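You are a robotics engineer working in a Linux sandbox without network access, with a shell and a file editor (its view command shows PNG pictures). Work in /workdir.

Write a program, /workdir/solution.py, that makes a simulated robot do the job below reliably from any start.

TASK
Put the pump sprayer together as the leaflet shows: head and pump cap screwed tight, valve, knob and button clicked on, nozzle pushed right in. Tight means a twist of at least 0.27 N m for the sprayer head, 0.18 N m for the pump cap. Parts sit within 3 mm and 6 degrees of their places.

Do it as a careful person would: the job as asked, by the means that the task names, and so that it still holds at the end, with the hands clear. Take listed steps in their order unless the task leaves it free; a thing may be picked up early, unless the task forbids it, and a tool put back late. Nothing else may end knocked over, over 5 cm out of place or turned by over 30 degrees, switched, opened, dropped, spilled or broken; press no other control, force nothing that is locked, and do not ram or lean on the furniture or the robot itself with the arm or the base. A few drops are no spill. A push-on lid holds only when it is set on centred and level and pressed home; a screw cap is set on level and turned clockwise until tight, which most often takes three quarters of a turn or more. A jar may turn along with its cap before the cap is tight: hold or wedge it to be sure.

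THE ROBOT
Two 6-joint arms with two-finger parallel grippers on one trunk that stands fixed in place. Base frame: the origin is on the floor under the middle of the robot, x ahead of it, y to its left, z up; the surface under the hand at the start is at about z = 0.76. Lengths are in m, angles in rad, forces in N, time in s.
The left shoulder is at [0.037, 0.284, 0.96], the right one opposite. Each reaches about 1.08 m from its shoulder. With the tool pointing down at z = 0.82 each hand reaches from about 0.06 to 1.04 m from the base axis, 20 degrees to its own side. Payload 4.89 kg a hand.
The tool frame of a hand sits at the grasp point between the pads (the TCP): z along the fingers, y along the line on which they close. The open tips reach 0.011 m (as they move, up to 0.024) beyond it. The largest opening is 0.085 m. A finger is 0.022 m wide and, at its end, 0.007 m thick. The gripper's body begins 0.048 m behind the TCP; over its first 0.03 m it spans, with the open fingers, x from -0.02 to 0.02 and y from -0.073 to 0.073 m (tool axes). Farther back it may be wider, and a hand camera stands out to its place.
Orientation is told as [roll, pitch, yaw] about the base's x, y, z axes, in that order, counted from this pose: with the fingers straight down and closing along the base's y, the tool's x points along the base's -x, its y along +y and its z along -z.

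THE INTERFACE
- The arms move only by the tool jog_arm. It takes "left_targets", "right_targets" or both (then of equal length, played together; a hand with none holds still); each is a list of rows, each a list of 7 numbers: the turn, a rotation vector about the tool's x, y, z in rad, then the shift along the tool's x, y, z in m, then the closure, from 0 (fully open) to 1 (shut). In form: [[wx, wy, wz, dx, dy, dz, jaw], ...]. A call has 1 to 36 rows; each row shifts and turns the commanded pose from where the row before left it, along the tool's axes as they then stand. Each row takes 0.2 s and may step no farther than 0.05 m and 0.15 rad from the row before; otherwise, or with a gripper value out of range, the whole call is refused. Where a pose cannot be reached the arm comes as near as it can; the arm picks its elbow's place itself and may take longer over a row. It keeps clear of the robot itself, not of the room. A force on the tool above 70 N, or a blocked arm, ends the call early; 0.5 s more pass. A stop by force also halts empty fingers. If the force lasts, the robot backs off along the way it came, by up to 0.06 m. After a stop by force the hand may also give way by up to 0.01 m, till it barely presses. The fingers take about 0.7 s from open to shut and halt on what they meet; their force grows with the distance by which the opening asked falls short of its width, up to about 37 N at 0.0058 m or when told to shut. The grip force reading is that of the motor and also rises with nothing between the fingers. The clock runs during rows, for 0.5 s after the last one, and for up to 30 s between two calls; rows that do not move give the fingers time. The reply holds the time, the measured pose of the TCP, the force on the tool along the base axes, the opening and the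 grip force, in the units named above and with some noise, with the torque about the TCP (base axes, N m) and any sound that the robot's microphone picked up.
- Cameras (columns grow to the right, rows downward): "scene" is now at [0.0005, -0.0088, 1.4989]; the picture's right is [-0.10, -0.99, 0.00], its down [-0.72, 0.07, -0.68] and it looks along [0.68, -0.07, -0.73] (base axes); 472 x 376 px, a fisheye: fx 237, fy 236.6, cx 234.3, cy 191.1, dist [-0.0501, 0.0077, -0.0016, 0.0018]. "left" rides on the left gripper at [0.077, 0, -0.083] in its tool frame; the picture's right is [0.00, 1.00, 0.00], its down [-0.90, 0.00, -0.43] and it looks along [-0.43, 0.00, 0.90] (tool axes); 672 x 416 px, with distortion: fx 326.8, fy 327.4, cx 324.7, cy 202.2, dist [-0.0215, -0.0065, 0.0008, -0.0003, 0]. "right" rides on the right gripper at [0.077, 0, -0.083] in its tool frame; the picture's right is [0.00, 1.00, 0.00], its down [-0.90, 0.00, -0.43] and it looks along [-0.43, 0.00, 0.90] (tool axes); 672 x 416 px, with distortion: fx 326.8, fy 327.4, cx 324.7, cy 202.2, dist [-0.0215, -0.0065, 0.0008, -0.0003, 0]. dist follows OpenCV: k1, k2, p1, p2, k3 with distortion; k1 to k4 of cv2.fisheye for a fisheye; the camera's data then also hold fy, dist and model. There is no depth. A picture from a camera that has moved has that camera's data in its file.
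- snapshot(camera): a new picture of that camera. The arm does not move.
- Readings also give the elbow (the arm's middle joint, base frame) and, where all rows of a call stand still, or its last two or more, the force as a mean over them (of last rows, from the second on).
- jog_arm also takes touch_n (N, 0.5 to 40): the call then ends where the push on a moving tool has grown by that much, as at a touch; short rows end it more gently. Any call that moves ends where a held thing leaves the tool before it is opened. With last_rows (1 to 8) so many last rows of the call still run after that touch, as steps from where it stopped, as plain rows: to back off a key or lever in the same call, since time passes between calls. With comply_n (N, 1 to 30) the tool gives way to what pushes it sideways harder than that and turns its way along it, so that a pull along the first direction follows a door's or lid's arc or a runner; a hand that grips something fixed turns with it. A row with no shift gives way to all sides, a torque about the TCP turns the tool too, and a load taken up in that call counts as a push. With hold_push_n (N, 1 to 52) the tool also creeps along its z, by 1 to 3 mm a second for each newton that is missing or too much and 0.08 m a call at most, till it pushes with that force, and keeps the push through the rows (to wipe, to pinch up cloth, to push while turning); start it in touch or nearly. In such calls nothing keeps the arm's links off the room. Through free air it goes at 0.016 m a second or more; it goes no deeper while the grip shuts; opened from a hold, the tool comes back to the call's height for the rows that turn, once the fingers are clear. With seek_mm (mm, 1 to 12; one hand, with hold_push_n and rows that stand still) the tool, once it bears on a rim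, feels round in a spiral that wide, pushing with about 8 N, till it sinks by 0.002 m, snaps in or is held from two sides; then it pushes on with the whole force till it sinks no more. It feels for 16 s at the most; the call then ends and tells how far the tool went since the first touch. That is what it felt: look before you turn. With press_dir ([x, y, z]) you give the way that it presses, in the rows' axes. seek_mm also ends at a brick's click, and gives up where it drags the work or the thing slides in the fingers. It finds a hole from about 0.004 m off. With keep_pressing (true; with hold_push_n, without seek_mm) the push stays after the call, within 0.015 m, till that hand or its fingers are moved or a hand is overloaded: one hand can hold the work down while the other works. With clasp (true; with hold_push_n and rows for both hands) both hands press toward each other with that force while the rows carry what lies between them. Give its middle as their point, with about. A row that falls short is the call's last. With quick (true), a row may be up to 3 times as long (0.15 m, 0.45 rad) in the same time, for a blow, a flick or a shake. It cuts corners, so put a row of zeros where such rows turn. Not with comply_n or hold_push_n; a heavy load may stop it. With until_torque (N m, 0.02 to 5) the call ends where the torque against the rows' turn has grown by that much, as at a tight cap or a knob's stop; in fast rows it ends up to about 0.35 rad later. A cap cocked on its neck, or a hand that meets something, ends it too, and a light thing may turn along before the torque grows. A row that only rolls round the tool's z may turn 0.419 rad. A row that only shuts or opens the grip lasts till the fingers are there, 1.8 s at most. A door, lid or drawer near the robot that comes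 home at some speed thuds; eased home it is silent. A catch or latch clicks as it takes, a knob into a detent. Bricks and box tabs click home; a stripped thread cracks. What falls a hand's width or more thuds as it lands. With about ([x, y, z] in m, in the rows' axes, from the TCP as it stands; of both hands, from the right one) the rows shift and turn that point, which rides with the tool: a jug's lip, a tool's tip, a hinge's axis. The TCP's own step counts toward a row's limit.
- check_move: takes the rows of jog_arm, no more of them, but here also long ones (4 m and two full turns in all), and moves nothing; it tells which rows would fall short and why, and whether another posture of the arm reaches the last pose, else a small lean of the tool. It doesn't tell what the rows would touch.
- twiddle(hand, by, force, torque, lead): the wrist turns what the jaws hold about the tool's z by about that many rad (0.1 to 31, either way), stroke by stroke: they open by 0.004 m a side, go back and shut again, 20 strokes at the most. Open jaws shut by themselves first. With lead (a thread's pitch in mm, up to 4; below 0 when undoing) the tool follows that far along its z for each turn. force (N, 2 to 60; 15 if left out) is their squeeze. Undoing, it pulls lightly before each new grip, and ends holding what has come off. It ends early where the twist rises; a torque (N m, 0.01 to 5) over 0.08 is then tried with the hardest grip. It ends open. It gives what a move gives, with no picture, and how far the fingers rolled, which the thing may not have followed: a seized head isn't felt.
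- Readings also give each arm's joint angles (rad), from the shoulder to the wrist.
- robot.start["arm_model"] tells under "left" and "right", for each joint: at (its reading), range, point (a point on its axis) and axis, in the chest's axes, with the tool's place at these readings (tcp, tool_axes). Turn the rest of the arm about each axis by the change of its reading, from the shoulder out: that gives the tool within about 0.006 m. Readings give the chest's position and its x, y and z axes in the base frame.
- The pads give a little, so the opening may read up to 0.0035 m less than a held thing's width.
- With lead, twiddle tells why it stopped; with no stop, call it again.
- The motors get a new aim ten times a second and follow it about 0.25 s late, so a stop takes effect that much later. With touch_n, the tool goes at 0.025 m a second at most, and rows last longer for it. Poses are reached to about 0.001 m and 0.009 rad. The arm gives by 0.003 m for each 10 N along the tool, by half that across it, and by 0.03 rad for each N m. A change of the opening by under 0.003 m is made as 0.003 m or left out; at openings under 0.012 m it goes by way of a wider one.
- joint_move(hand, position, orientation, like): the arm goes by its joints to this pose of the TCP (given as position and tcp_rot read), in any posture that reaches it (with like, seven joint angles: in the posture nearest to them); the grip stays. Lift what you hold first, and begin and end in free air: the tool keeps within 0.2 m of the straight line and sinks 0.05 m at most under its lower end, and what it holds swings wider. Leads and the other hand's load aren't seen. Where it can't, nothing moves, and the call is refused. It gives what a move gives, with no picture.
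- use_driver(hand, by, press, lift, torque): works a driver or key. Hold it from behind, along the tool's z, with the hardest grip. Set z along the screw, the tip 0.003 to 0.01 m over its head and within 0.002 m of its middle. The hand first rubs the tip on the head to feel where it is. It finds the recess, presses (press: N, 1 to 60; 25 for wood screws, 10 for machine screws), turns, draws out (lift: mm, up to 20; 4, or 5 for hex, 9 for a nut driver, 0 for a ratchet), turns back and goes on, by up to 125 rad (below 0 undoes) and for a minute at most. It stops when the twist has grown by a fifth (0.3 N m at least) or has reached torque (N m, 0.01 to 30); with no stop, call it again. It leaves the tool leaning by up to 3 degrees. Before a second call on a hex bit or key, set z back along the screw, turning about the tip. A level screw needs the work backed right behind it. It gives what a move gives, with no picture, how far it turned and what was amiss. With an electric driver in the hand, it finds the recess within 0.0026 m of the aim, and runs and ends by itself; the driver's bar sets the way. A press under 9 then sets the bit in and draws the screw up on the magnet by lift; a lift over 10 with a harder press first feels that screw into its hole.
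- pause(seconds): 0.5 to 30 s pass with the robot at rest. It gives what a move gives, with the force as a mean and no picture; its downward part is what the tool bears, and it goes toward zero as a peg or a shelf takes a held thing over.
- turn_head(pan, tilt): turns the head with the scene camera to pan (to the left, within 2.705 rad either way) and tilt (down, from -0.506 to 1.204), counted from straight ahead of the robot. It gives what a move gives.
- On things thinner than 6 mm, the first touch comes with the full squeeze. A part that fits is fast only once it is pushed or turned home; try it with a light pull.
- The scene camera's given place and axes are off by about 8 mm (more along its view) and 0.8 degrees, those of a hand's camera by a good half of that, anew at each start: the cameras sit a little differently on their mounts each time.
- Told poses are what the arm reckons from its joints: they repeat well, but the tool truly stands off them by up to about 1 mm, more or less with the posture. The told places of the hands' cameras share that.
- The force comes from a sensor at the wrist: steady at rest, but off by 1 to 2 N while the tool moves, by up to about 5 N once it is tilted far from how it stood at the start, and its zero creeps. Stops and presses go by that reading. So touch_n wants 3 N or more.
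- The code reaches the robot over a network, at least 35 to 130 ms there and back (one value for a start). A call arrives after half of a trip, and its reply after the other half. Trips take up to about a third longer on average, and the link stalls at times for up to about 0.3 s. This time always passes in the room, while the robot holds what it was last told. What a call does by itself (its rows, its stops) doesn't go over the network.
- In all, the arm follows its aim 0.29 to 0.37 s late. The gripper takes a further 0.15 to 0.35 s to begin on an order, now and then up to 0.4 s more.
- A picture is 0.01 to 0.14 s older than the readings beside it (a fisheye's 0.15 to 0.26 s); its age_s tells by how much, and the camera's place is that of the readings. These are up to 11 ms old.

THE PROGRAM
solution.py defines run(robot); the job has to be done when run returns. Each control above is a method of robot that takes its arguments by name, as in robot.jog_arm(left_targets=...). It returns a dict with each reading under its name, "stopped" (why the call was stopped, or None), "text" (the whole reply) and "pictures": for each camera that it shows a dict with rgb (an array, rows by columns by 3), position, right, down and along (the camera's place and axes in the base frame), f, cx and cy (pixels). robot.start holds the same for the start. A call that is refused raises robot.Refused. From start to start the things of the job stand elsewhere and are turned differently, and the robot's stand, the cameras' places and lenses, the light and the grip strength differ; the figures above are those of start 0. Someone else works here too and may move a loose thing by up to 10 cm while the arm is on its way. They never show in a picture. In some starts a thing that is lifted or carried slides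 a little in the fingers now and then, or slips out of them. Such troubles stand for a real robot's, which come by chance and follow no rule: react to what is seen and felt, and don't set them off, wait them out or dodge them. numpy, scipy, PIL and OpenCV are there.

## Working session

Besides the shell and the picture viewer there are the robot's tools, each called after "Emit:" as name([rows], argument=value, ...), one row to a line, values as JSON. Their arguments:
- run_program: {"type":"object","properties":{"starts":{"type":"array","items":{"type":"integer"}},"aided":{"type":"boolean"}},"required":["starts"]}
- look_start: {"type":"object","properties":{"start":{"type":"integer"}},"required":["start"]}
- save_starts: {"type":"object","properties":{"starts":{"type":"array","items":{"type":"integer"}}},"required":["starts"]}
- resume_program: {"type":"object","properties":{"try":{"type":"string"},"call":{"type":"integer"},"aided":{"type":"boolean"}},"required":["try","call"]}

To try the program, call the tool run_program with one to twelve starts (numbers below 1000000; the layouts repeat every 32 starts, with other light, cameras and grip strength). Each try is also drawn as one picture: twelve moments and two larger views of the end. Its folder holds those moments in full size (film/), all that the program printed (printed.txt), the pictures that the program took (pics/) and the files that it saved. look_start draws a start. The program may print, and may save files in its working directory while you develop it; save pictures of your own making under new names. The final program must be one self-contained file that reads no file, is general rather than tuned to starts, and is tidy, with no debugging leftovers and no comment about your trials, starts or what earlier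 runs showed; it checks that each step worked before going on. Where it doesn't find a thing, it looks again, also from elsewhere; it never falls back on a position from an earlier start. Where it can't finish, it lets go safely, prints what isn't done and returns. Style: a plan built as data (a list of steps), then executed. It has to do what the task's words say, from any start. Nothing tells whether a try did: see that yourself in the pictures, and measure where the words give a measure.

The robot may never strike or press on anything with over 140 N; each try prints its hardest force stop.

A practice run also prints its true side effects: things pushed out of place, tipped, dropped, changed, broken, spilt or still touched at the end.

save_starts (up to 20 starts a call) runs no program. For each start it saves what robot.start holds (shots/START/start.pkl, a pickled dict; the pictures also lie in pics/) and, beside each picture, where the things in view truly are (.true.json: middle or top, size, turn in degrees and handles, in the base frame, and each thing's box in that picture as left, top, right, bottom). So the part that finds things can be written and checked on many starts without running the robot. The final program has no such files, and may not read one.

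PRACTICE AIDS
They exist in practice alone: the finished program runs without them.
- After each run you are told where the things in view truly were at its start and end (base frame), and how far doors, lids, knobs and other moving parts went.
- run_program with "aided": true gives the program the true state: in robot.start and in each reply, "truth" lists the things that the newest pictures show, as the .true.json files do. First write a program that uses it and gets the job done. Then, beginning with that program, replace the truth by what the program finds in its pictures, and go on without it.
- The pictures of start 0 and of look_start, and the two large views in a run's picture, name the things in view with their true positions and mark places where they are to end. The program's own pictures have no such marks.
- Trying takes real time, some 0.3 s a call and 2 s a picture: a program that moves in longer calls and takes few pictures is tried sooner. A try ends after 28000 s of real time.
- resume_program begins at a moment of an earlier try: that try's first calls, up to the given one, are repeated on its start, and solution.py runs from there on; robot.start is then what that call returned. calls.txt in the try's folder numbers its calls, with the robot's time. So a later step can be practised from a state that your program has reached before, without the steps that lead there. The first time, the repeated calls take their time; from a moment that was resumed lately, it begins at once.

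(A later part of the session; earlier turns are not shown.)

```bash
cd /workdir; wc -l src/*.py; cat src/a_geom.py src/b_models.py
```

```text
   283 src/a_geom.py
   107 src/b_models.py
   331 src/c_view.py
   228 src/d_arm.py
   213 src/e_bench.py
   235 src/f_grasp.py
   189 src/g_find.py
   213 src/h_hand.py
   264 src/i_job.py
  2063 total
import functools
import heapq
import itertools
import math
import re
from dataclasses import dataclass, field, replace

import cv2
import numpy as np
from scipy.linalg import block_diag
from scipy.spatial.transform import Rotation

MM = 0.001
QUARTER = math.pi / 2
X, Y, Z = np.eye(3)
HANDS = ('left', 'right')


# ---------------------------------------------------------------- frames

def unit(v):
    return v / np.maximum(np.linalg.norm(v, axis=-1, keepdims=True), 1e-12)


def turn(vector):
    """The rotation matrix of a rotation vector."""
    return cv2.Rodrigues(np.asarray(vector, float))[0]


def turn_of(matrix):
    """The rotation vector of a rotation matrix."""
    return Rotation.from_matrix(matrix).as_rotvec()


def frame(rotation=None, origin=(0, 0, 0)):
    pose = np.eye(4)
    if rotation is not None:
        pose[:3, :3] = rotation
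    pose[:3, 3] = origin
    return pose


def inverse(pose):
    return frame(pose[:3, :3].T, -pose[:3, :3].T @ pose[:3, 3])


def apply(pose, points):
    return np.asarray(points) @ pose[:3, :3].T + pose[:3, 3]


def shifted(pose, by):
    return frame(pose[:3, :3], pose[:3, 3] + by)


def nudged(pose, step):
    """The pose turned about its origin by step[:3] and shifted by step[3:], in the outer axes."""
    return frame(turn(step[:3]) @ pose[:3, :3], pose[:3, 3] + step[3:])


def difference(a, b):
    """The step with which nudged() takes b to a."""
    return np.r_[turn_of(a[:3, :3] @ b[:3, :3].T), a[:3, 3] - b[:3, 3]]


def swing(a, b):
    """The least rotation that takes direction a to direction b."""
    axis = np.cross(a, b)
    return turn(unit(axis) * math.atan2(np.linalg.norm(axis), a @ b))


def spun(angles):
    """Frames turned about z."""
    return np.array([frame(turn(Z * angle)) for angle in angles])


def aligned(pose, direction, pivot=(0, 0, 0)):
    """The pose turned about a point of its own until its z has that direction."""
    axes = swing(pose[:3, 2], unit(direction + 1e-6)) @ pose[:3, :3]
    return frame(axes, apply(pose, pivot) - axes @ pivot)


def doubt(turns, shifts, lever=(0, 0, 0), axes=np.eye(3)):
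    """The covariance of a pose that may be off by so much along these axes, turning about a point `lever` short of it."""
    mix = np.block([[axes, 0 * axes], [np.cross(axes.T, lever).T, axes]])
    return mix @ np.diag(np.square(np.r_[np.ones(3) * turns, np.ones(3) * shifts])) @ mix.T


# ---------------------------------------------------------------- shapes

@dataclass
class Solid:
    """A box (half sizes x, y, z) or a cone along its z (lower radius, upper radius, half height).

    A marked solid is only a line to be seen: it hides nothing and is in nobody's way.
    """
    is_box: bool
    pose: np.ndarray
    size: tuple
    marked: bool = False


def box(x, y, z, at=np.eye(4), marked=False):
    """A box from its three spans in mm."""
    spans = np.array([x, y, z]) * MM
    return [Solid(True, at @ frame(origin=spans.mean(1)), np.abs(spans[:, 1] - spans[:, 0]) / 2, marked)]


def beam(start, end, radius):
    """A round bar between two points."""
    way = end - start
    return [Solid(False, frame(swing(Z, unit(way + 1e-9)), start + way / 2), (radius, radius, np.linalg.norm(way) / 2))]


def lathe(*profile, at=np.eye(4)):
    """A turned body from its outline, given as (height, radius) in mm."""
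    outline = np.array(profile) * MM
    return [Solid(False, at @ frame(origin=Z * (a[0] + b[0]) / 2), (a[1], b[1], (b[0] - a[0]) / 2))
            for a, b in zip(outline, outline[1:]) if b[0] > a[0]]


def hole(height, radius, at=np.eye(4)):
    """The mouth of a bore: a disc whose rim shows as an edge inside the outline."""
    return [Solid(False, at @ frame(origin=Z * height * MM), (radius * MM, radius * MM, 1e-5), True)]


def place(x=0, y=0, z=0, rotation=(0, 0, 0)):
    return frame(turn(rotation), np.array([x, y, z]) * MM)


class Shape:
    """A union of solids that rays can be cast at and distances be measured to."""

    def __init__(self, solids):
        self.solids = solids
        self.is_box = np.array([s.is_box for s in solids], bool)
        self.marked = np.array([s.marked for s in solids], bool)
        self.size = np.array([s.size for s in solids], float).reshape(-1, 3)
        poses = np.array([s.pose for s in solids]).reshape(-1, 4, 4)
        self.axes, self.centre = poses[:, :3, :3], poses[:, :3, 3]
        widest = self.size[:, :2].max(1)
        self.bound = np.where(self.is_box, np.linalg.norm(self.size, axis=1), np.hypot(widest, self.size[:, 2]))
        half = np.where(self.is_box[:, None], self.size, np.c_[widest, widest, self.size[:, 2]])
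        self.extent = np.einsum('nij,nj->ni', np.abs(self.axes), half)
        self._creases = {}

    def hull(self):
        """Some points on the surface, enough to tell the shape's bulk."""
        return self.skin(4 * MM)

    @property
    def middle(self):
        return (self.hull.min(0) + self.hull.max(0)) / 2

    @property
    def length(self):
        return np.ptp(self.hull, axis=0).max()

    def at(self, pose):
        return [Solid(s.is_box, pose @ s.pose, s.size, s.marked) for s in self.solids]

    def local(self, index, vectors):
        return np.einsum('nij,ni->nj', self.axes[index], vectors)

    def outer(self, index, vectors):
        return np.einsum('nij,nj->ni', self.axes[index], vectors)

    def cast(self, eye, rays, shrink=0.0):
        """How far each unit ray goes before it meets the shape (inf if it misses)."""
        to = self.centre - eye
        along = rays @ to.T
        ray, index = np.nonzero((np.sum(to * to, 1) - along ** 2 < self.bound ** 2)
                                & (along > -self.bound) & ~self.marked)
        start, way = self.local(index, -to[index]), self.local(index, rays[ray])
        way = np.where(np.abs(way) < 1e-9, 1e-9, way)
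        size, is_box = self.size[index] - shrink, self.is_box[index]
        half = np.where(is_box[:, None], size, np.c_[np.ones((len(size), 2)), self.size[index, 2]])
        a, b = (-half - start) / way, (half - start) / way
        enter, leave = np.minimum(a, b).max(1), np.maximum(a, b).min(1)
        slope = (size[:, 1] - size[:, 0]) / (2 * half[:, 2])
        radius = size[:, :2].mean(1) + slope * start[:, 2]
        growth = slope * way[:, 2]
        qa = way[:, 0] ** 2 + way[:, 1] ** 2 - growth ** 2
        qa = np.where(np.abs(qa) < 1e-12, 1e-12, qa)
        qb = start[:, 0] * way[:, 0] + start[:, 1] * way[:, 1] - radius * growth
        square = qb ** 2 - qa * (start[:, 0] ** 2 + start[:, 1] ** 2 - radius ** 2)
        root = np.sqrt(np.maximum(square, 0))
        first, second = (-qb - root) / qa, (-qb + root) / qa
        first = np.where((qa < 0) & (growth < 0), -np.inf, first)
        second = np.where((qa < 0) & (growth > 0), np.inf, second)
        enter = np.where(is_box, enter, np.maximum(enter, first))
        leave = np.where(is_box, leave, np.minimum(leave, second))
        met = (enter < leave) & (leave > 0) & (is_box | (square > 0))
        reach = np.full(len(rays), np.inf)
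        np.minimum.at(reach, ray[met], enter[met])
        return reach

    def distance(self, points, most=0.05):
        """The signed distance of each point from the shape, cut off at `most`."""
        gap = np.full(len(points), most)
        near = np.nonzero(np.all((self.centre + self.extent + most > points.min(0))
                                 & (self.centre - self.extent - most < points.max(0)), 1) & ~self.marked)[0]
        inside = np.ones((len(points), len(near)), bool)
        for k in range(3):
            inside &= np.abs(points[:, k, None] - self.centre[near, k]) < self.extent[near, k] + most
        point, index = np.nonzero(inside)
        index = near[index]
        p, size = self.local(index, points[point] - self.centre[index]), self.size[index]
        over = np.abs(p) - size
        cone = ~self.is_box[index]
        slope = (size[cone, 1] - size[cone, 0]) / (2 * size[cone, 2])
        radius = size[cone, :2].mean(1) + slope * np.clip(p[cone, 2], -size[cone, 2], size[cone, 2])
        over[cone, 0] = (np.hypot(p[cone, 0], p[cone, 1]) - radius) / np.hypot(1, slope)
        over[cone, 1] = -1
        np.minimum.at(gap, point, np.linalg.norm(np.maximum(over, 0), axis=1) + np.minimum(over.max(1), 0))
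        return gap

    def surface(self, index, spots):
        """Points from their solids' own coordinates: -1..1 on a box; cosine, sine, -1..1 on a cone."""
        size = self.size[index]
        radius = size[:, :2].mean(1) + spots[:, 2] * (size[:, 1] - size[:, 0]) / 2
        scale = np.where(self.is_box[index, None], size, np.c_[radius, radius, size[:, 2]])
        return self.centre[index] + self.outer(index, spots * scale)

    def creases(self, spacing):
        """Spots along the boxes' edges and the cones' rims: (solid, spot, tangent)."""
        if spacing not in self._creases:
            rows = []
            for i, solid in enumerate(self.solids):
                if solid.is_box:
                    for k in range(3):
                        for s in spread(2 * solid.size[k] / spacing, 60) if solid.size[k] else ():
                            rows += [(i, *np.roll((s, a, b), k), *np.eye(3)[k]) for a in (-1, 1) for b in (-1, 1)
                                     if not solid.marked or np.roll((s, a, b), k)[2] > 0]
                    continue
                for end in (1,) if solid.marked else (-1, 1):
                    for a in math.pi * spread(max(12, 2 * math.pi * solid.size[end > 0] / spacing), 80):
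                        rows.append((i, math.cos(a), math.sin(a), end, -math.sin(a), math.cos(a), 0))
            rows = np.array(rows)
            self._creases[spacing] = rows[:, 0].astype(int), rows[:, 1:4], rows[:, 4:]
        return self._creases[spacing]

    def skin(self, spacing):
        """Points spread over the solids' surfaces."""
        rows = []
        for i in np.nonzero(~self.marked)[0]:
            steps = [np.linspace(-1, 1, 1 + math.ceil(2 * half / spacing)) for half in self.size[i]]
            if self.is_box[i]:
                rows += [(i, *spot) for spot in itertools.product(*steps) if max(np.abs(spot)) == 1]
            else:
                around = math.pi * spread(max(8, 2 * math.pi * max(self.size[i, :2]) / spacing), 48)
                rows += [(i, math.cos(a), math.sin(a), h) for a in around for h in steps[2]]
        rows = np.array(rows)
        return self.surface(rows[:, 0].astype(int), rows[:, 1:])

    def limbs(self, eye, spacing):
        """Spots along the lines where the cones curve away from the eye: (solid, spot, tangent)."""
        rows = []
        for i in np.nonzero(~self.is_box & ~self.marked)[0]:
            (low, high, half), e = self.size[i], (eye - self.centre[i]) @ self.axes[i]
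            slope = (high - low) / (2 * half)
            cosine = ((low + high) / 2 + slope * e[2]) / max(math.hypot(e[0], e[1]), 1e-9)
            if abs(cosine) < 1:
                for a in math.atan2(e[1], e[0]) + np.array([-1, 1]) * math.acos(cosine):
                    c, s = math.cos(a), math.sin(a)
                    rows += [(i, c, s, h, slope * c, slope * s, 1) for h in spread(2 * half / spacing, 60)]
        rows = np.array(rows).reshape(-1, 7)
        return rows[:, 0].astype(int), rows[:, 1:4], unit(rows[:, 4:])


def spread(count, most):
    """About `count` values, evenly spread within -1..1."""
    count = int(np.clip(round(count), 1, most))
    return (np.arange(count) + 0.5) * 2 / count - 1


def scattered(points, count):
    """So many of the points, as far from each other as can be."""
    chosen, gaps = [0], np.full(len(points), np.inf)
    for _ in range(count - 1):
        gaps = np.minimum(gaps, np.sum((points - points[chosen[-1]]) ** 2, 1))
        chosen.append(int(gaps.argmax()))
    return points[chosen]
from a_geom import *


# ---------------------------------------------------------------- the things, measured in mm

def sides(make):
    """What `make` gives for both signs."""
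    return make(-1) + make(1)


# The work board: origin in the middle of its top, x away from the robot, y along it.
BOARD_HEIGHT = 0.768
TANK_PLACE, POST_PLACE = place(45.3), place(56, -210.4)
ROD_PLACE, NOZZLE_PLACE = place(60.2, 310), place(-51.3, 276, 18.1, (-QUARTER, 0, 0))
GANTRY, VALVE_BLOCK = place(60.1, 200), place(-49.8, 149.9)
BOARD = Shape(
    box((-125, 125), (-380, 380), (0, 0), marked=True)
    + lathe((0, 24.3), (50, 24.3), at=POST_PLACE)
    + sides(lambda s: box((s * 52.8, s * 60.8), (-42, 42), (0, 12.3), TANK_PLACE)
            + box((-42, 42), (s * 52.8, s * 60.8), (0, 12.3), TANK_PLACE)
            + box((-19.8, 19.8), (s * 32.1, s * 39.9), (0, 95.5), GANTRY))
    + box((-19.8, 19.8), (-39.9, 39.9), (95.5, 105.4), GANTRY) + hole(105.4, 12.8, GANTRY)
    + lathe((0, 13.7), (10.3, 13.7), at=GANTRY)
    + box((-13.5, 13.5), (-13.5, 13.5), (0, 12.1), VALVE_BLOCK) + hole(12.1, 4.5, VALVE_BLOCK)
    + box((-19.3, 19.3), (-19.3, 19.3), (0, 22.3), ROD_PLACE) + hole(22.3, 10.3, ROD_PLACE)
    + [solid for y in (279.8, 302.8)
       for solid in box((-18, 18), (-3, 3), (0, 10), place(-49.8, y))
       + sides(lambda s: box((s * 9.7, s * 18), (-3, 3), (10, 17.5), place(-49.8, y)))])

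# What carries the parts, and what the arms keep away from, in the board's frame.
GROUND = Shape(box((-125, 125), (-380, 380), (-20, 0)) + box((-150, 560), (-600, 600), (-60, -8)))
ROOM = Shape(box((143, 515), (-130, 155), (-8, 17))          # tray
             + box((130, 143), (-130, -120), (-8, 17))
             + box((380, 520), (10, 140), (0, 260))          # spray bottle
             + box((430, 600), (220, 440), (0, 320))         # vase
             + box((490, 700), (-900, 700), (-100, 1500))    # curtain
             + box((-70, 700), (600, 1000), (-700, 1500)))   # wardrobe

# The leaflet's easel: origin in the middle of its front foot.
LEAFLET = Shape(box((0, 3), (-210, 210), (0, 292), place(rotation=(0, 0.436, 0))))
EASEL = Shape(box((0, 60), (-215, 215), (0, 297), place(-2, rotation=(0, 0.436, 0))))

BOSS = place(-40)
TANK = Shape(box((-51.3, 51.3), (-51.3, 51.3), (0, 5.2))
             + lathe((5.2, 50.2), (95.5, 50.2), (98.6, 49.6), (114, 24.7), (145.4, 24.7)) + hole(145.4, 21.2)
             + lathe((100, 7.9), (117.4, 7.9), at=BOSS) + hole(117.4, 4.2, BOSS))

# A part's z is the axis on which it is put on, and points out of its seat.
SPOUT, PIN = place(z=28.9, rotation=(-QUARTER, 0, 0)), place(y=-55.1)
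VALVE = Shape(lathe((-8.2, 3.2), (-7.2, 4), (0, 4), (0, 7.9), (10.8, 7.9), (12.8, 6.1)))
HEAD = Shape(lathe((0, 29.3), (15.8, 29.3), (15.8, 26.8), (39.2, 26.8), (39.2, 16.5), (50.5, 16.5)) + hole(50.5, 12.3)
             + lathe((20, 8.7), (55.7, 8.7), at=SPOUT) + hole(55.7, 5, SPOUT)
             + box((-9.5, 9.5), (-79.7, -20), (20.5, 36.6)) + box((-8.8, 8.8), (-80, -62.5), (-42, 20.5))
             + lathe((36.6, 2.8), (45, 2.8), at=PIN))
BARREL = Shape(lathe((-178.2, 5.8), (-169.7, 5.8), (-169.7, 3.1), (-108.5, 3.1), (-108.5, 3.8), (-99, 12.1),
                     (-9.5, 12.1), (-9.5, 16), (0, 16)) + hole(0, 12.2))
ROD = Shape(lathe((0, 9.5), (8, 9.5), (8, 3.9), (135, 3.9)))
CAP = Shape(lathe((0, 21.3), (23.8, 21.3)) + hole(23.8, 4.5) + hole(0, 17.3))
KNOB = Shape(lathe((0, 8.5), (10.5, 8.5), (10.5, 13.3), (15.1, 21), (25, 21), (30, 15.2)) + hole(0, 4.3))
BUTTON = Shape(lathe((0, 9.5), (13.2, 9.5), (14.7, 6)) + hole(0, 3.2))
NOZZLE = Shape(lathe((-25.9, 3.8), (-24.9, 4.8), (0, 4.8), (0, 8), (29.7, 8), (39, 2.9)))


# ---------------------------------------------------------------- the gripper, in the tool's frame

FULL_GAP = 0.085
CAMERA = frame(np.array([[0, -0.9027, -0.4303], [1, 0, 0], [0, -0.4303, 0.9027]]), (0.077, 0, -0.083))
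PAD_LENGTH, PAD_WIDTH = 37.5 * MM, 22 * MM


def tip_of(gap):
    """How far the finger tips reach beyond the tool's origin: they swing on links."""
    return math.sqrt((57.5 * MM) ** 2 - (gap / 2 - 5.7 * MM) ** 2) - 33.5 * MM


def link(start, end, width, thickness):
    """A flat link between two (y, z) points."""
    angle = math.atan2(end[0] - start[0], end[1] - start[1])
    return box((-width / 2, width / 2), (-thickness / 2, thickness / 2), (-5, math.dist(start, end) + 5),
               place(0, *start, (-angle, 0, 0)))


@functools.cache
def gripper(gap_mm):
    """The shapes of the fingers and of the rest of the hand, at this opening."""
    half, tip = gap_mm / 2, tip_of(gap_mm * MM) / MM
    fingers = sides(lambda s: box((-11, 11), (s * half, s * (half + 7.5)), (tip - 37.5, tip))
                    + box((-11, 11), (s * (half + 7.5), s * (half + 13.5)), (tip - 37.5, tip - 5.5)))
    elbow = (56 + half * 0.15, -66 - half * 0.48)
    rest = sides(lambda s: box((-15, 15), (s * half, s * (half + 30)), (tip - 54, tip - 41))
                 + link((s * 13.2, -77.5), (s * (half + 7.5), tip - 44.5), 39, 12)
                 + link((s * elbow[0], elbow[1]), (s * (half + 24), tip - 49), 30, 14)
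                 + link((s * 30, -84), (s * elbow[0], elbow[1]), 20, 14))
    rest += (box((-19, 19), (-24, 24), (-102, -49)) + box((-19, 19), (-40, 40), (-102, -66))
             + lathe((-205, 38), (-101, 38)) + box((-57, -35), (-16, 16), (-122, -82))
             + box((-21, 21), (-19, 19), (-26, -2), CAMERA) + box((35, 72), (-10, 10), (-126, -103)))
    return Shape(fingers), Shape(rest)


@functools.cache
def hand_points(gap_mm):
    """Points on the hand, and the berth that each needs."""
    fingers, rest = gripper(gap_mm)
    near, far = fingers.skin(5.6 * MM), rest.skin(14 * MM)
    near, far = near[fingers.distance(near) > -1e-4], far[rest.distance(far) > -1e-3]
    far = far[np.unique(np.round(far / (9 * MM)), axis=0, return_index=True)[1]]
    return np.vstack([near, far]), np.r_[np.zeros(len(near)), np.where(far[:, 2] > -0.06, 3 * MM, 6 * MM)]
```

```bash
cd /workdir; cat src/d_arm.py
```

```text
from c_view import *


# ---------------------------------------------------------------- the arms

DOWN = np.diag([-1.0, 1.0, -1.0])  # the tool's axes with the fingers straight down
WRIST_RANGE = 2.85


class Trouble(Exception):
    """Something did not go as planned."""


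def level(yaw=0.0, pitch=0.0):
    """The tool's axes, turned from straight down: a pitch below zero lifts the fingers toward the yaw."""
    return turn(Z * yaw) @ turn(Y * pitch) @ DOWN


class Arm:
    """An arm's geometry, with the elbow up and the wrist the way round in which it starts."""

    def __init__(self, model, chest):
        points, across = np.array(model['point']) + chest, np.array(model['axis'][1])
        tcp, along = np.array(model['tcp']) + chest, np.array(model['tool_axes'][2])
        self.base, self.limits = points[0], np.array(model['range'])
        self.hand_length = (tcp - points[5]) @ along
        joints = np.array([points[1], points[3], points[5], tcp - self.hand_length * along]) - self.base
        self.offsets = joints @ across
        self.lengths = np.linalg.norm(np.diff(joints - np.outer(self.offsets, across), axis=0), axis=1)

    def posture(self, tools):
        """For each tool pose: its (heading, pitch, roll, spin), how far the joints are from their limits, the links."""
        upper, fore, link_length = self.lengths
        wrist = tools[:, :3, 3] - self.hand_length * tools[:, :3, 2]
        x, y, z = (wrist - self.base).T
        heading = np.arctan2(y, x) - np.arcsin(np.clip(self.offsets[3] / np.hypot(x, y), -1, 1))
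        out, across = (np.c_[np.cos(heading + a), np.sin(heading + a), 0 * z] for a in (0, QUARTER))
        own = np.einsum('nji,njk->nik', np.stack([out, across, 0 * out + Z], 2), tools[:, :3, :3]) @ DOWN
        pitch, roll = np.arctan2(own[:, 0, 2], own[:, 2, 2]), np.arcsin(np.clip(-own[:, 1, 2], -1, 1))
        spin = np.arctan2(own[:, 1, 0], own[:, 1, 1])
        knuckle = wrist - link_length * (np.cos(pitch)[:, None] * out - np.sin(pitch)[:, None] * Z)
        radius, height = np.sum((knuckle - self.base) * out, 1), (knuckle - self.base)[:, 2]
        span = np.hypot(radius, height)
        bend = np.arccos(np.clip((span ** 2 - upper ** 2 - fore ** 2) / (2 * upper * fore), -1, 1))
        lean = np.arctan2(radius, height) - np.arctan2(fore * np.sin(bend), upper + fore * np.cos(bend))
        spare = np.min([np.minimum(angle - low, high - angle) for angle, (low, high) in (
            (heading, (-1.7, 1.7)), (lean, self.limits[1]), (bend, (0.3, self.limits[3, 1])),
            (lean + bend - pitch, self.limits[4]), (roll, (-1.3, 1.3)), (spin, self.limits[6]))], axis=0)
        elbow = self.base + upper * (np.sin(lean)[:, None] * out + np.cos(lean)[:, None] * Z)
        inner, outer = self.offsets[0] * across, (self.offsets[1] - self.offsets[3]) * across
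        links = np.stack([
            (self.base + inner, elbow + inner), (elbow + inner, elbow + outer + self.offsets[3] * across),
            (elbow + self.offsets[1] * across, knuckle + outer), (knuckle + outer, knuckle + 0.02 * across),
            (knuckle, wrist), (wrist - 0.02 * tools[:, :3, 2], wrist + 0.06 * tools[:, :3, 2])])
        return np.c_[heading, pitch, roll, spin], spare, links.transpose(2, 0, 1, 3)

    LINK_RADII = (0.06, 0.06, 0.047, 0.044, 0.044, 0.044)

    def between(self, start, end, step=0.012):
        """Tool poses on a straight line, turning so that the wrist's joints move evenly."""
        angles = self.posture(np.array([start, end]))[0]
        length = max(np.linalg.norm(end[:3, 3] - start[:3, 3]), 0.18 * np.linalg.norm(angles[1] - angles[0]))
        return self.blend(start, end, np.linspace(0, 1, 2 + int(length / step)))

    def blend(self, start, end, shares):
        angles = self.posture(np.array([start, end]))[0]
        angles = angles[0] + shares[:, None] * (angles[1] - angles[0])
        tools = np.tile(np.eye(4), (len(shares), 1, 1))
        tools[:, :3, :3] = (Rotation.from_euler('z', angles[:, :1])
                            * Rotation.from_euler('YXZ', angles[:, 1:])).as_matrix() @ DOWN
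        tools[:, :3, 3] = start[:3, 3] + shares[:, None] * (end[:3, 3] - start[:3, 3])
        return tools

    def solids(self, tool, gap):
        """The arm and its hand, as something to be hidden by or to keep clear of."""
        found = [solid for shape in gripper(round(gap / MM)) for solid in shape.at(tool)]
        for (start, end), radius in zip(self.posture(tool[None])[2][0], self.LINK_RADII):
            way = unit(end - start) * radius * 0.8
            found += beam(start - way, end + way, radius)
        return found


class Space:
    """Where one arm may go: it knows the obstacles, the other arm and what the hand carries."""

    def __init__(self, arm, solids, other_solids, gap, load=np.zeros((0, 3))):
        self.arm, self.things, self.other = arm, Shape(solids), Shape(other_solids)
        points, berth = hand_points(round(gap / MM))
        self.points, self.berth = np.vstack([points, load]), np.r_[berth, np.zeros(len(load))]

    def room(self, tools, most=0.02):
        """For each tool pose, the clearance that is left (below zero where it collides or cannot be reached)."""
        _, spare, links = self.arm.posture(tools)
        left = np.full(len(tools), -1.0)
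        shares = np.linspace(0, 1, 7)[:, None]
        radii = np.repeat(self.arm.LINK_RADII, len(shares))
        for chunk in np.array_split(np.nonzero(spare > 0.04)[0], 1 + len(tools) // 16):
            if len(chunk):
                hand = (self.points @ tools[chunk, :3, :3].transpose(0, 2, 1) + tools[chunk, None, :3, 3]).reshape(-1, 3)
                limbs = (links[chunk, :, :1] + shares * (links[chunk, :, 1:] - links[chunk, :, :1])).reshape(-1, 3)
                left[chunk] = np.min([
                    (shape.distance(points, most + np.max(berth)).reshape(len(chunk), -1) - berth).min(1)
                    for shape, points, berth in ((self.things, hand, self.berth), (self.things, limbs, radii + 0.01),
                                                 (self.other, hand, 0.02), (self.other, limbs, radii + 0.025))], axis=0)
        return left

    def passes(self, start, end, margin):
        """Whether the straight way keeps the margin, or near its ends as much as they have."""
        tools = self.arm.between(start, end)
        spin = self.arm.posture(tools)[0][:, 3]
        if np.abs(np.diff(spin)).max() > 1:
            return False
        room = self.room(tools)
        steps = np.arange(len(tools)) * 1.5 * MM - MM
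        need = np.minimum(margin, np.minimum(room[0] + steps, room[-1] + steps[::-1]))
        return bool(np.all(room >= np.maximum(need, -0.05)))

    def route(self, start, end, margin=0.015):
        """Way points from start to end: straight if that is free, else over or round the obstacles."""
        if self.passes(start, end, margin):
            return [end]
        low = max(start[2, 3], end[2, 3])
        for height, back in sorted(itertools.product((0, 0.04, 0.09, 0.15, 0.22, 0.3), (0, 0.08, 0.16, 0.26)), key=sum):
            top = [shifted(pose, (-back, 0, low + height - pose[2, 3])) for pose in (start, end)]
            half = self.arm.blend(*top, np.array([0.5]))[0]
            for stops in ([half], top, [top[0], frame(start[:3, :3], half[:3, 3]), half, top[1]]):
                if (self.room(np.array(stops)).min() > min(margin, 0.005)
                        and all(self.passes(a, b, margin) for a, b in zip([start] + stops, stops + [end]))):
                    return stops + [end]
        return self.wander(start, end, margin) if self.room(np.array([start, end])).min() > -0.02 else None

    def wander(self, start, end, margin):
        """A route found by growing trees of free straight moves from both its ends, or None."""
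        random, trees = np.random.default_rng(0), ([[start]], [[end]])
        for k in range(500):
            tree, other = trees[k % 2], trees[1 - k % 2]
            path = tree[random.integers(len(tree))]
            axes = self.arm.blend(path[-1], other[0][0], random.random(1) ** 2)[0][:3, :3]
            pose = frame(axes, path[-1][:3, 3] + random.normal((-0.02, 0, 0.03), random.uniform(0.015, 0.07)))
            if self.room(pose[None])[0] > min(margin, 0.008) and self.passes(path[-1], pose, margin):
                tree.append(path + [pose])
                for rest in other[0], other[random.integers(len(other))]:
                    if self.passes(pose, rest[-1], margin):
                        return (path + [pose] + rest[::-1])[::1 - 2 * (k % 2)][1:]
        return None


class Robot:
    """The robot's controls in terms of tool poses, with its latest readings."""

    def __init__(self, link):
        self.link, self.reading, self.sounds = link, link.start, []
        chest = np.array(link.start['chest position'])
        self.arms = {hand: Arm(link.start['arm_model'][hand], chest) for hand in HANDS}
        self.cameras = {hand: Camera() for hand in HANDS}
        self.aims = {hand: self.tool(hand) for hand in HANDS}
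        self.closures = dict.fromkeys(HANDS, 0.0)

    def tool(self, hand):
        axes = Rotation.from_euler('xyz', self.reading[hand + '_tcp_rot']).as_matrix() @ DOWN
        return frame(axes, self.reading[hand + '_position'])

    def gap(self, hand):
        return float(np.clip(self.reading[hand + '_finger_gap'], 0, FULL_GAP))

    def force(self, hand):  #DEV
        return np.array(self.reading[hand + '_ft_force'])  #DEV
  #DEV
    def twist(self, hand):
        """The torque against a clockwise turn about the vertical."""
        return self.reading[hand + '_ft_torque'][2]

    def wrist_left(self, hand, tool):
        """How far the wrist can still turn the tool clockwise."""
        return self.arms[hand].posture(tool[None])[0][0, 3] + WRIST_RANGE

    def solids(self, hand):
        return self.arms[hand].solids(self.tool(hand), self.gap(hand))

    def picture(self, hand):
        picture = self.link.snapshot(camera=hand)['pictures'][hand]
        return View(picture, hand, self.cameras[hand], {h: self.tool(h) for h in HANDS},
                    self.solids('left') + self.solids('right'))

    def follow(self, hand, poses, **options):
        """Lead the tool through the poses, one row each. Tells why it was stopped, if it was."""
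        for first in range(0, len(poses), 36):
            rows, aim = [], self.aims[hand]
            for pose in poses[first:first + 36]:
                step, aim = inverse(aim) @ pose, pose
                rows.append([*np.round(np.r_[turn_of(step[:3, :3]), step[:3, 3]], 7).tolist(), self.closures[hand]])
            try:
                self.reading = self.link.jog_arm(**{hand + '_targets': rows}, **options)
            except self.link.Refused as refusal:
                raise Trouble(f'a move was refused: {refusal}') from None
            self.sounds += re.findall(r'heard: (.*)', self.reading['text'])
            miss = difference(self.tool(hand), aim)
            arrived = np.linalg.norm(miss[3:]) < 1.5 * MM and np.linalg.norm(miss[:3]) < 0.015
            plain = arrived and not self.reading['stopped'] and 'hold_push_n' not in options
            self.aims[hand] = nudged(aim, 0.25 * miss) if plain else self.tool(hand)
            if self.reading['stopped']:
                return self.reading['stopped']
        return None

    def glide(self, hand, stops, speed=0.2, **options):
        """Go through the way points on straight lines, easing into each."""
        arm, poses, start = self.arms[hand], [], self.aims[hand]
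        for end in stops:
            fine = arm.between(start, end, 0.004)
            turns = Rotation.from_matrix(fine[:-1, :3, :3].transpose(0, 2, 1) @ fine[1:, :3, :3]).magnitude()
            rows = max(np.linalg.norm(end[:3, 3] - start[:3, 3]) / (0.2 * speed), turns.max() * len(turns) / 0.135)
            ramp = np.minimum(1, np.minimum(*(np.arange(1, math.ceil(rows) + 2)[::s] / 2 for s in (1, -1))))
            poses += list(arm.blend(start, end, np.cumsum(ramp) / ramp.sum())) + [end]
            start = end
        return self.follow(hand, poses, **options)

    def order_gap(self, hand, gap):
        """Have the fingers go to this opening with the next move; at zero they shut with their whole force."""
        self.closures[hand] = float(np.clip(1 - gap / FULL_GAP, 0, 1))

    def open_to(self, hand, gap):
        self.order_gap(hand, gap)
        self.follow(hand, [self.aims[hand]] * 3)

    def push(self, hand, way, force, **options):
        """Push for a moment along a direction of the base frame."""
        return self.follow(hand, [self.aims[hand]] * 6, hold_push_n=force,
                           press_dir=(way @ self.aims[hand][:3, :3]).tolist(), **options)
```

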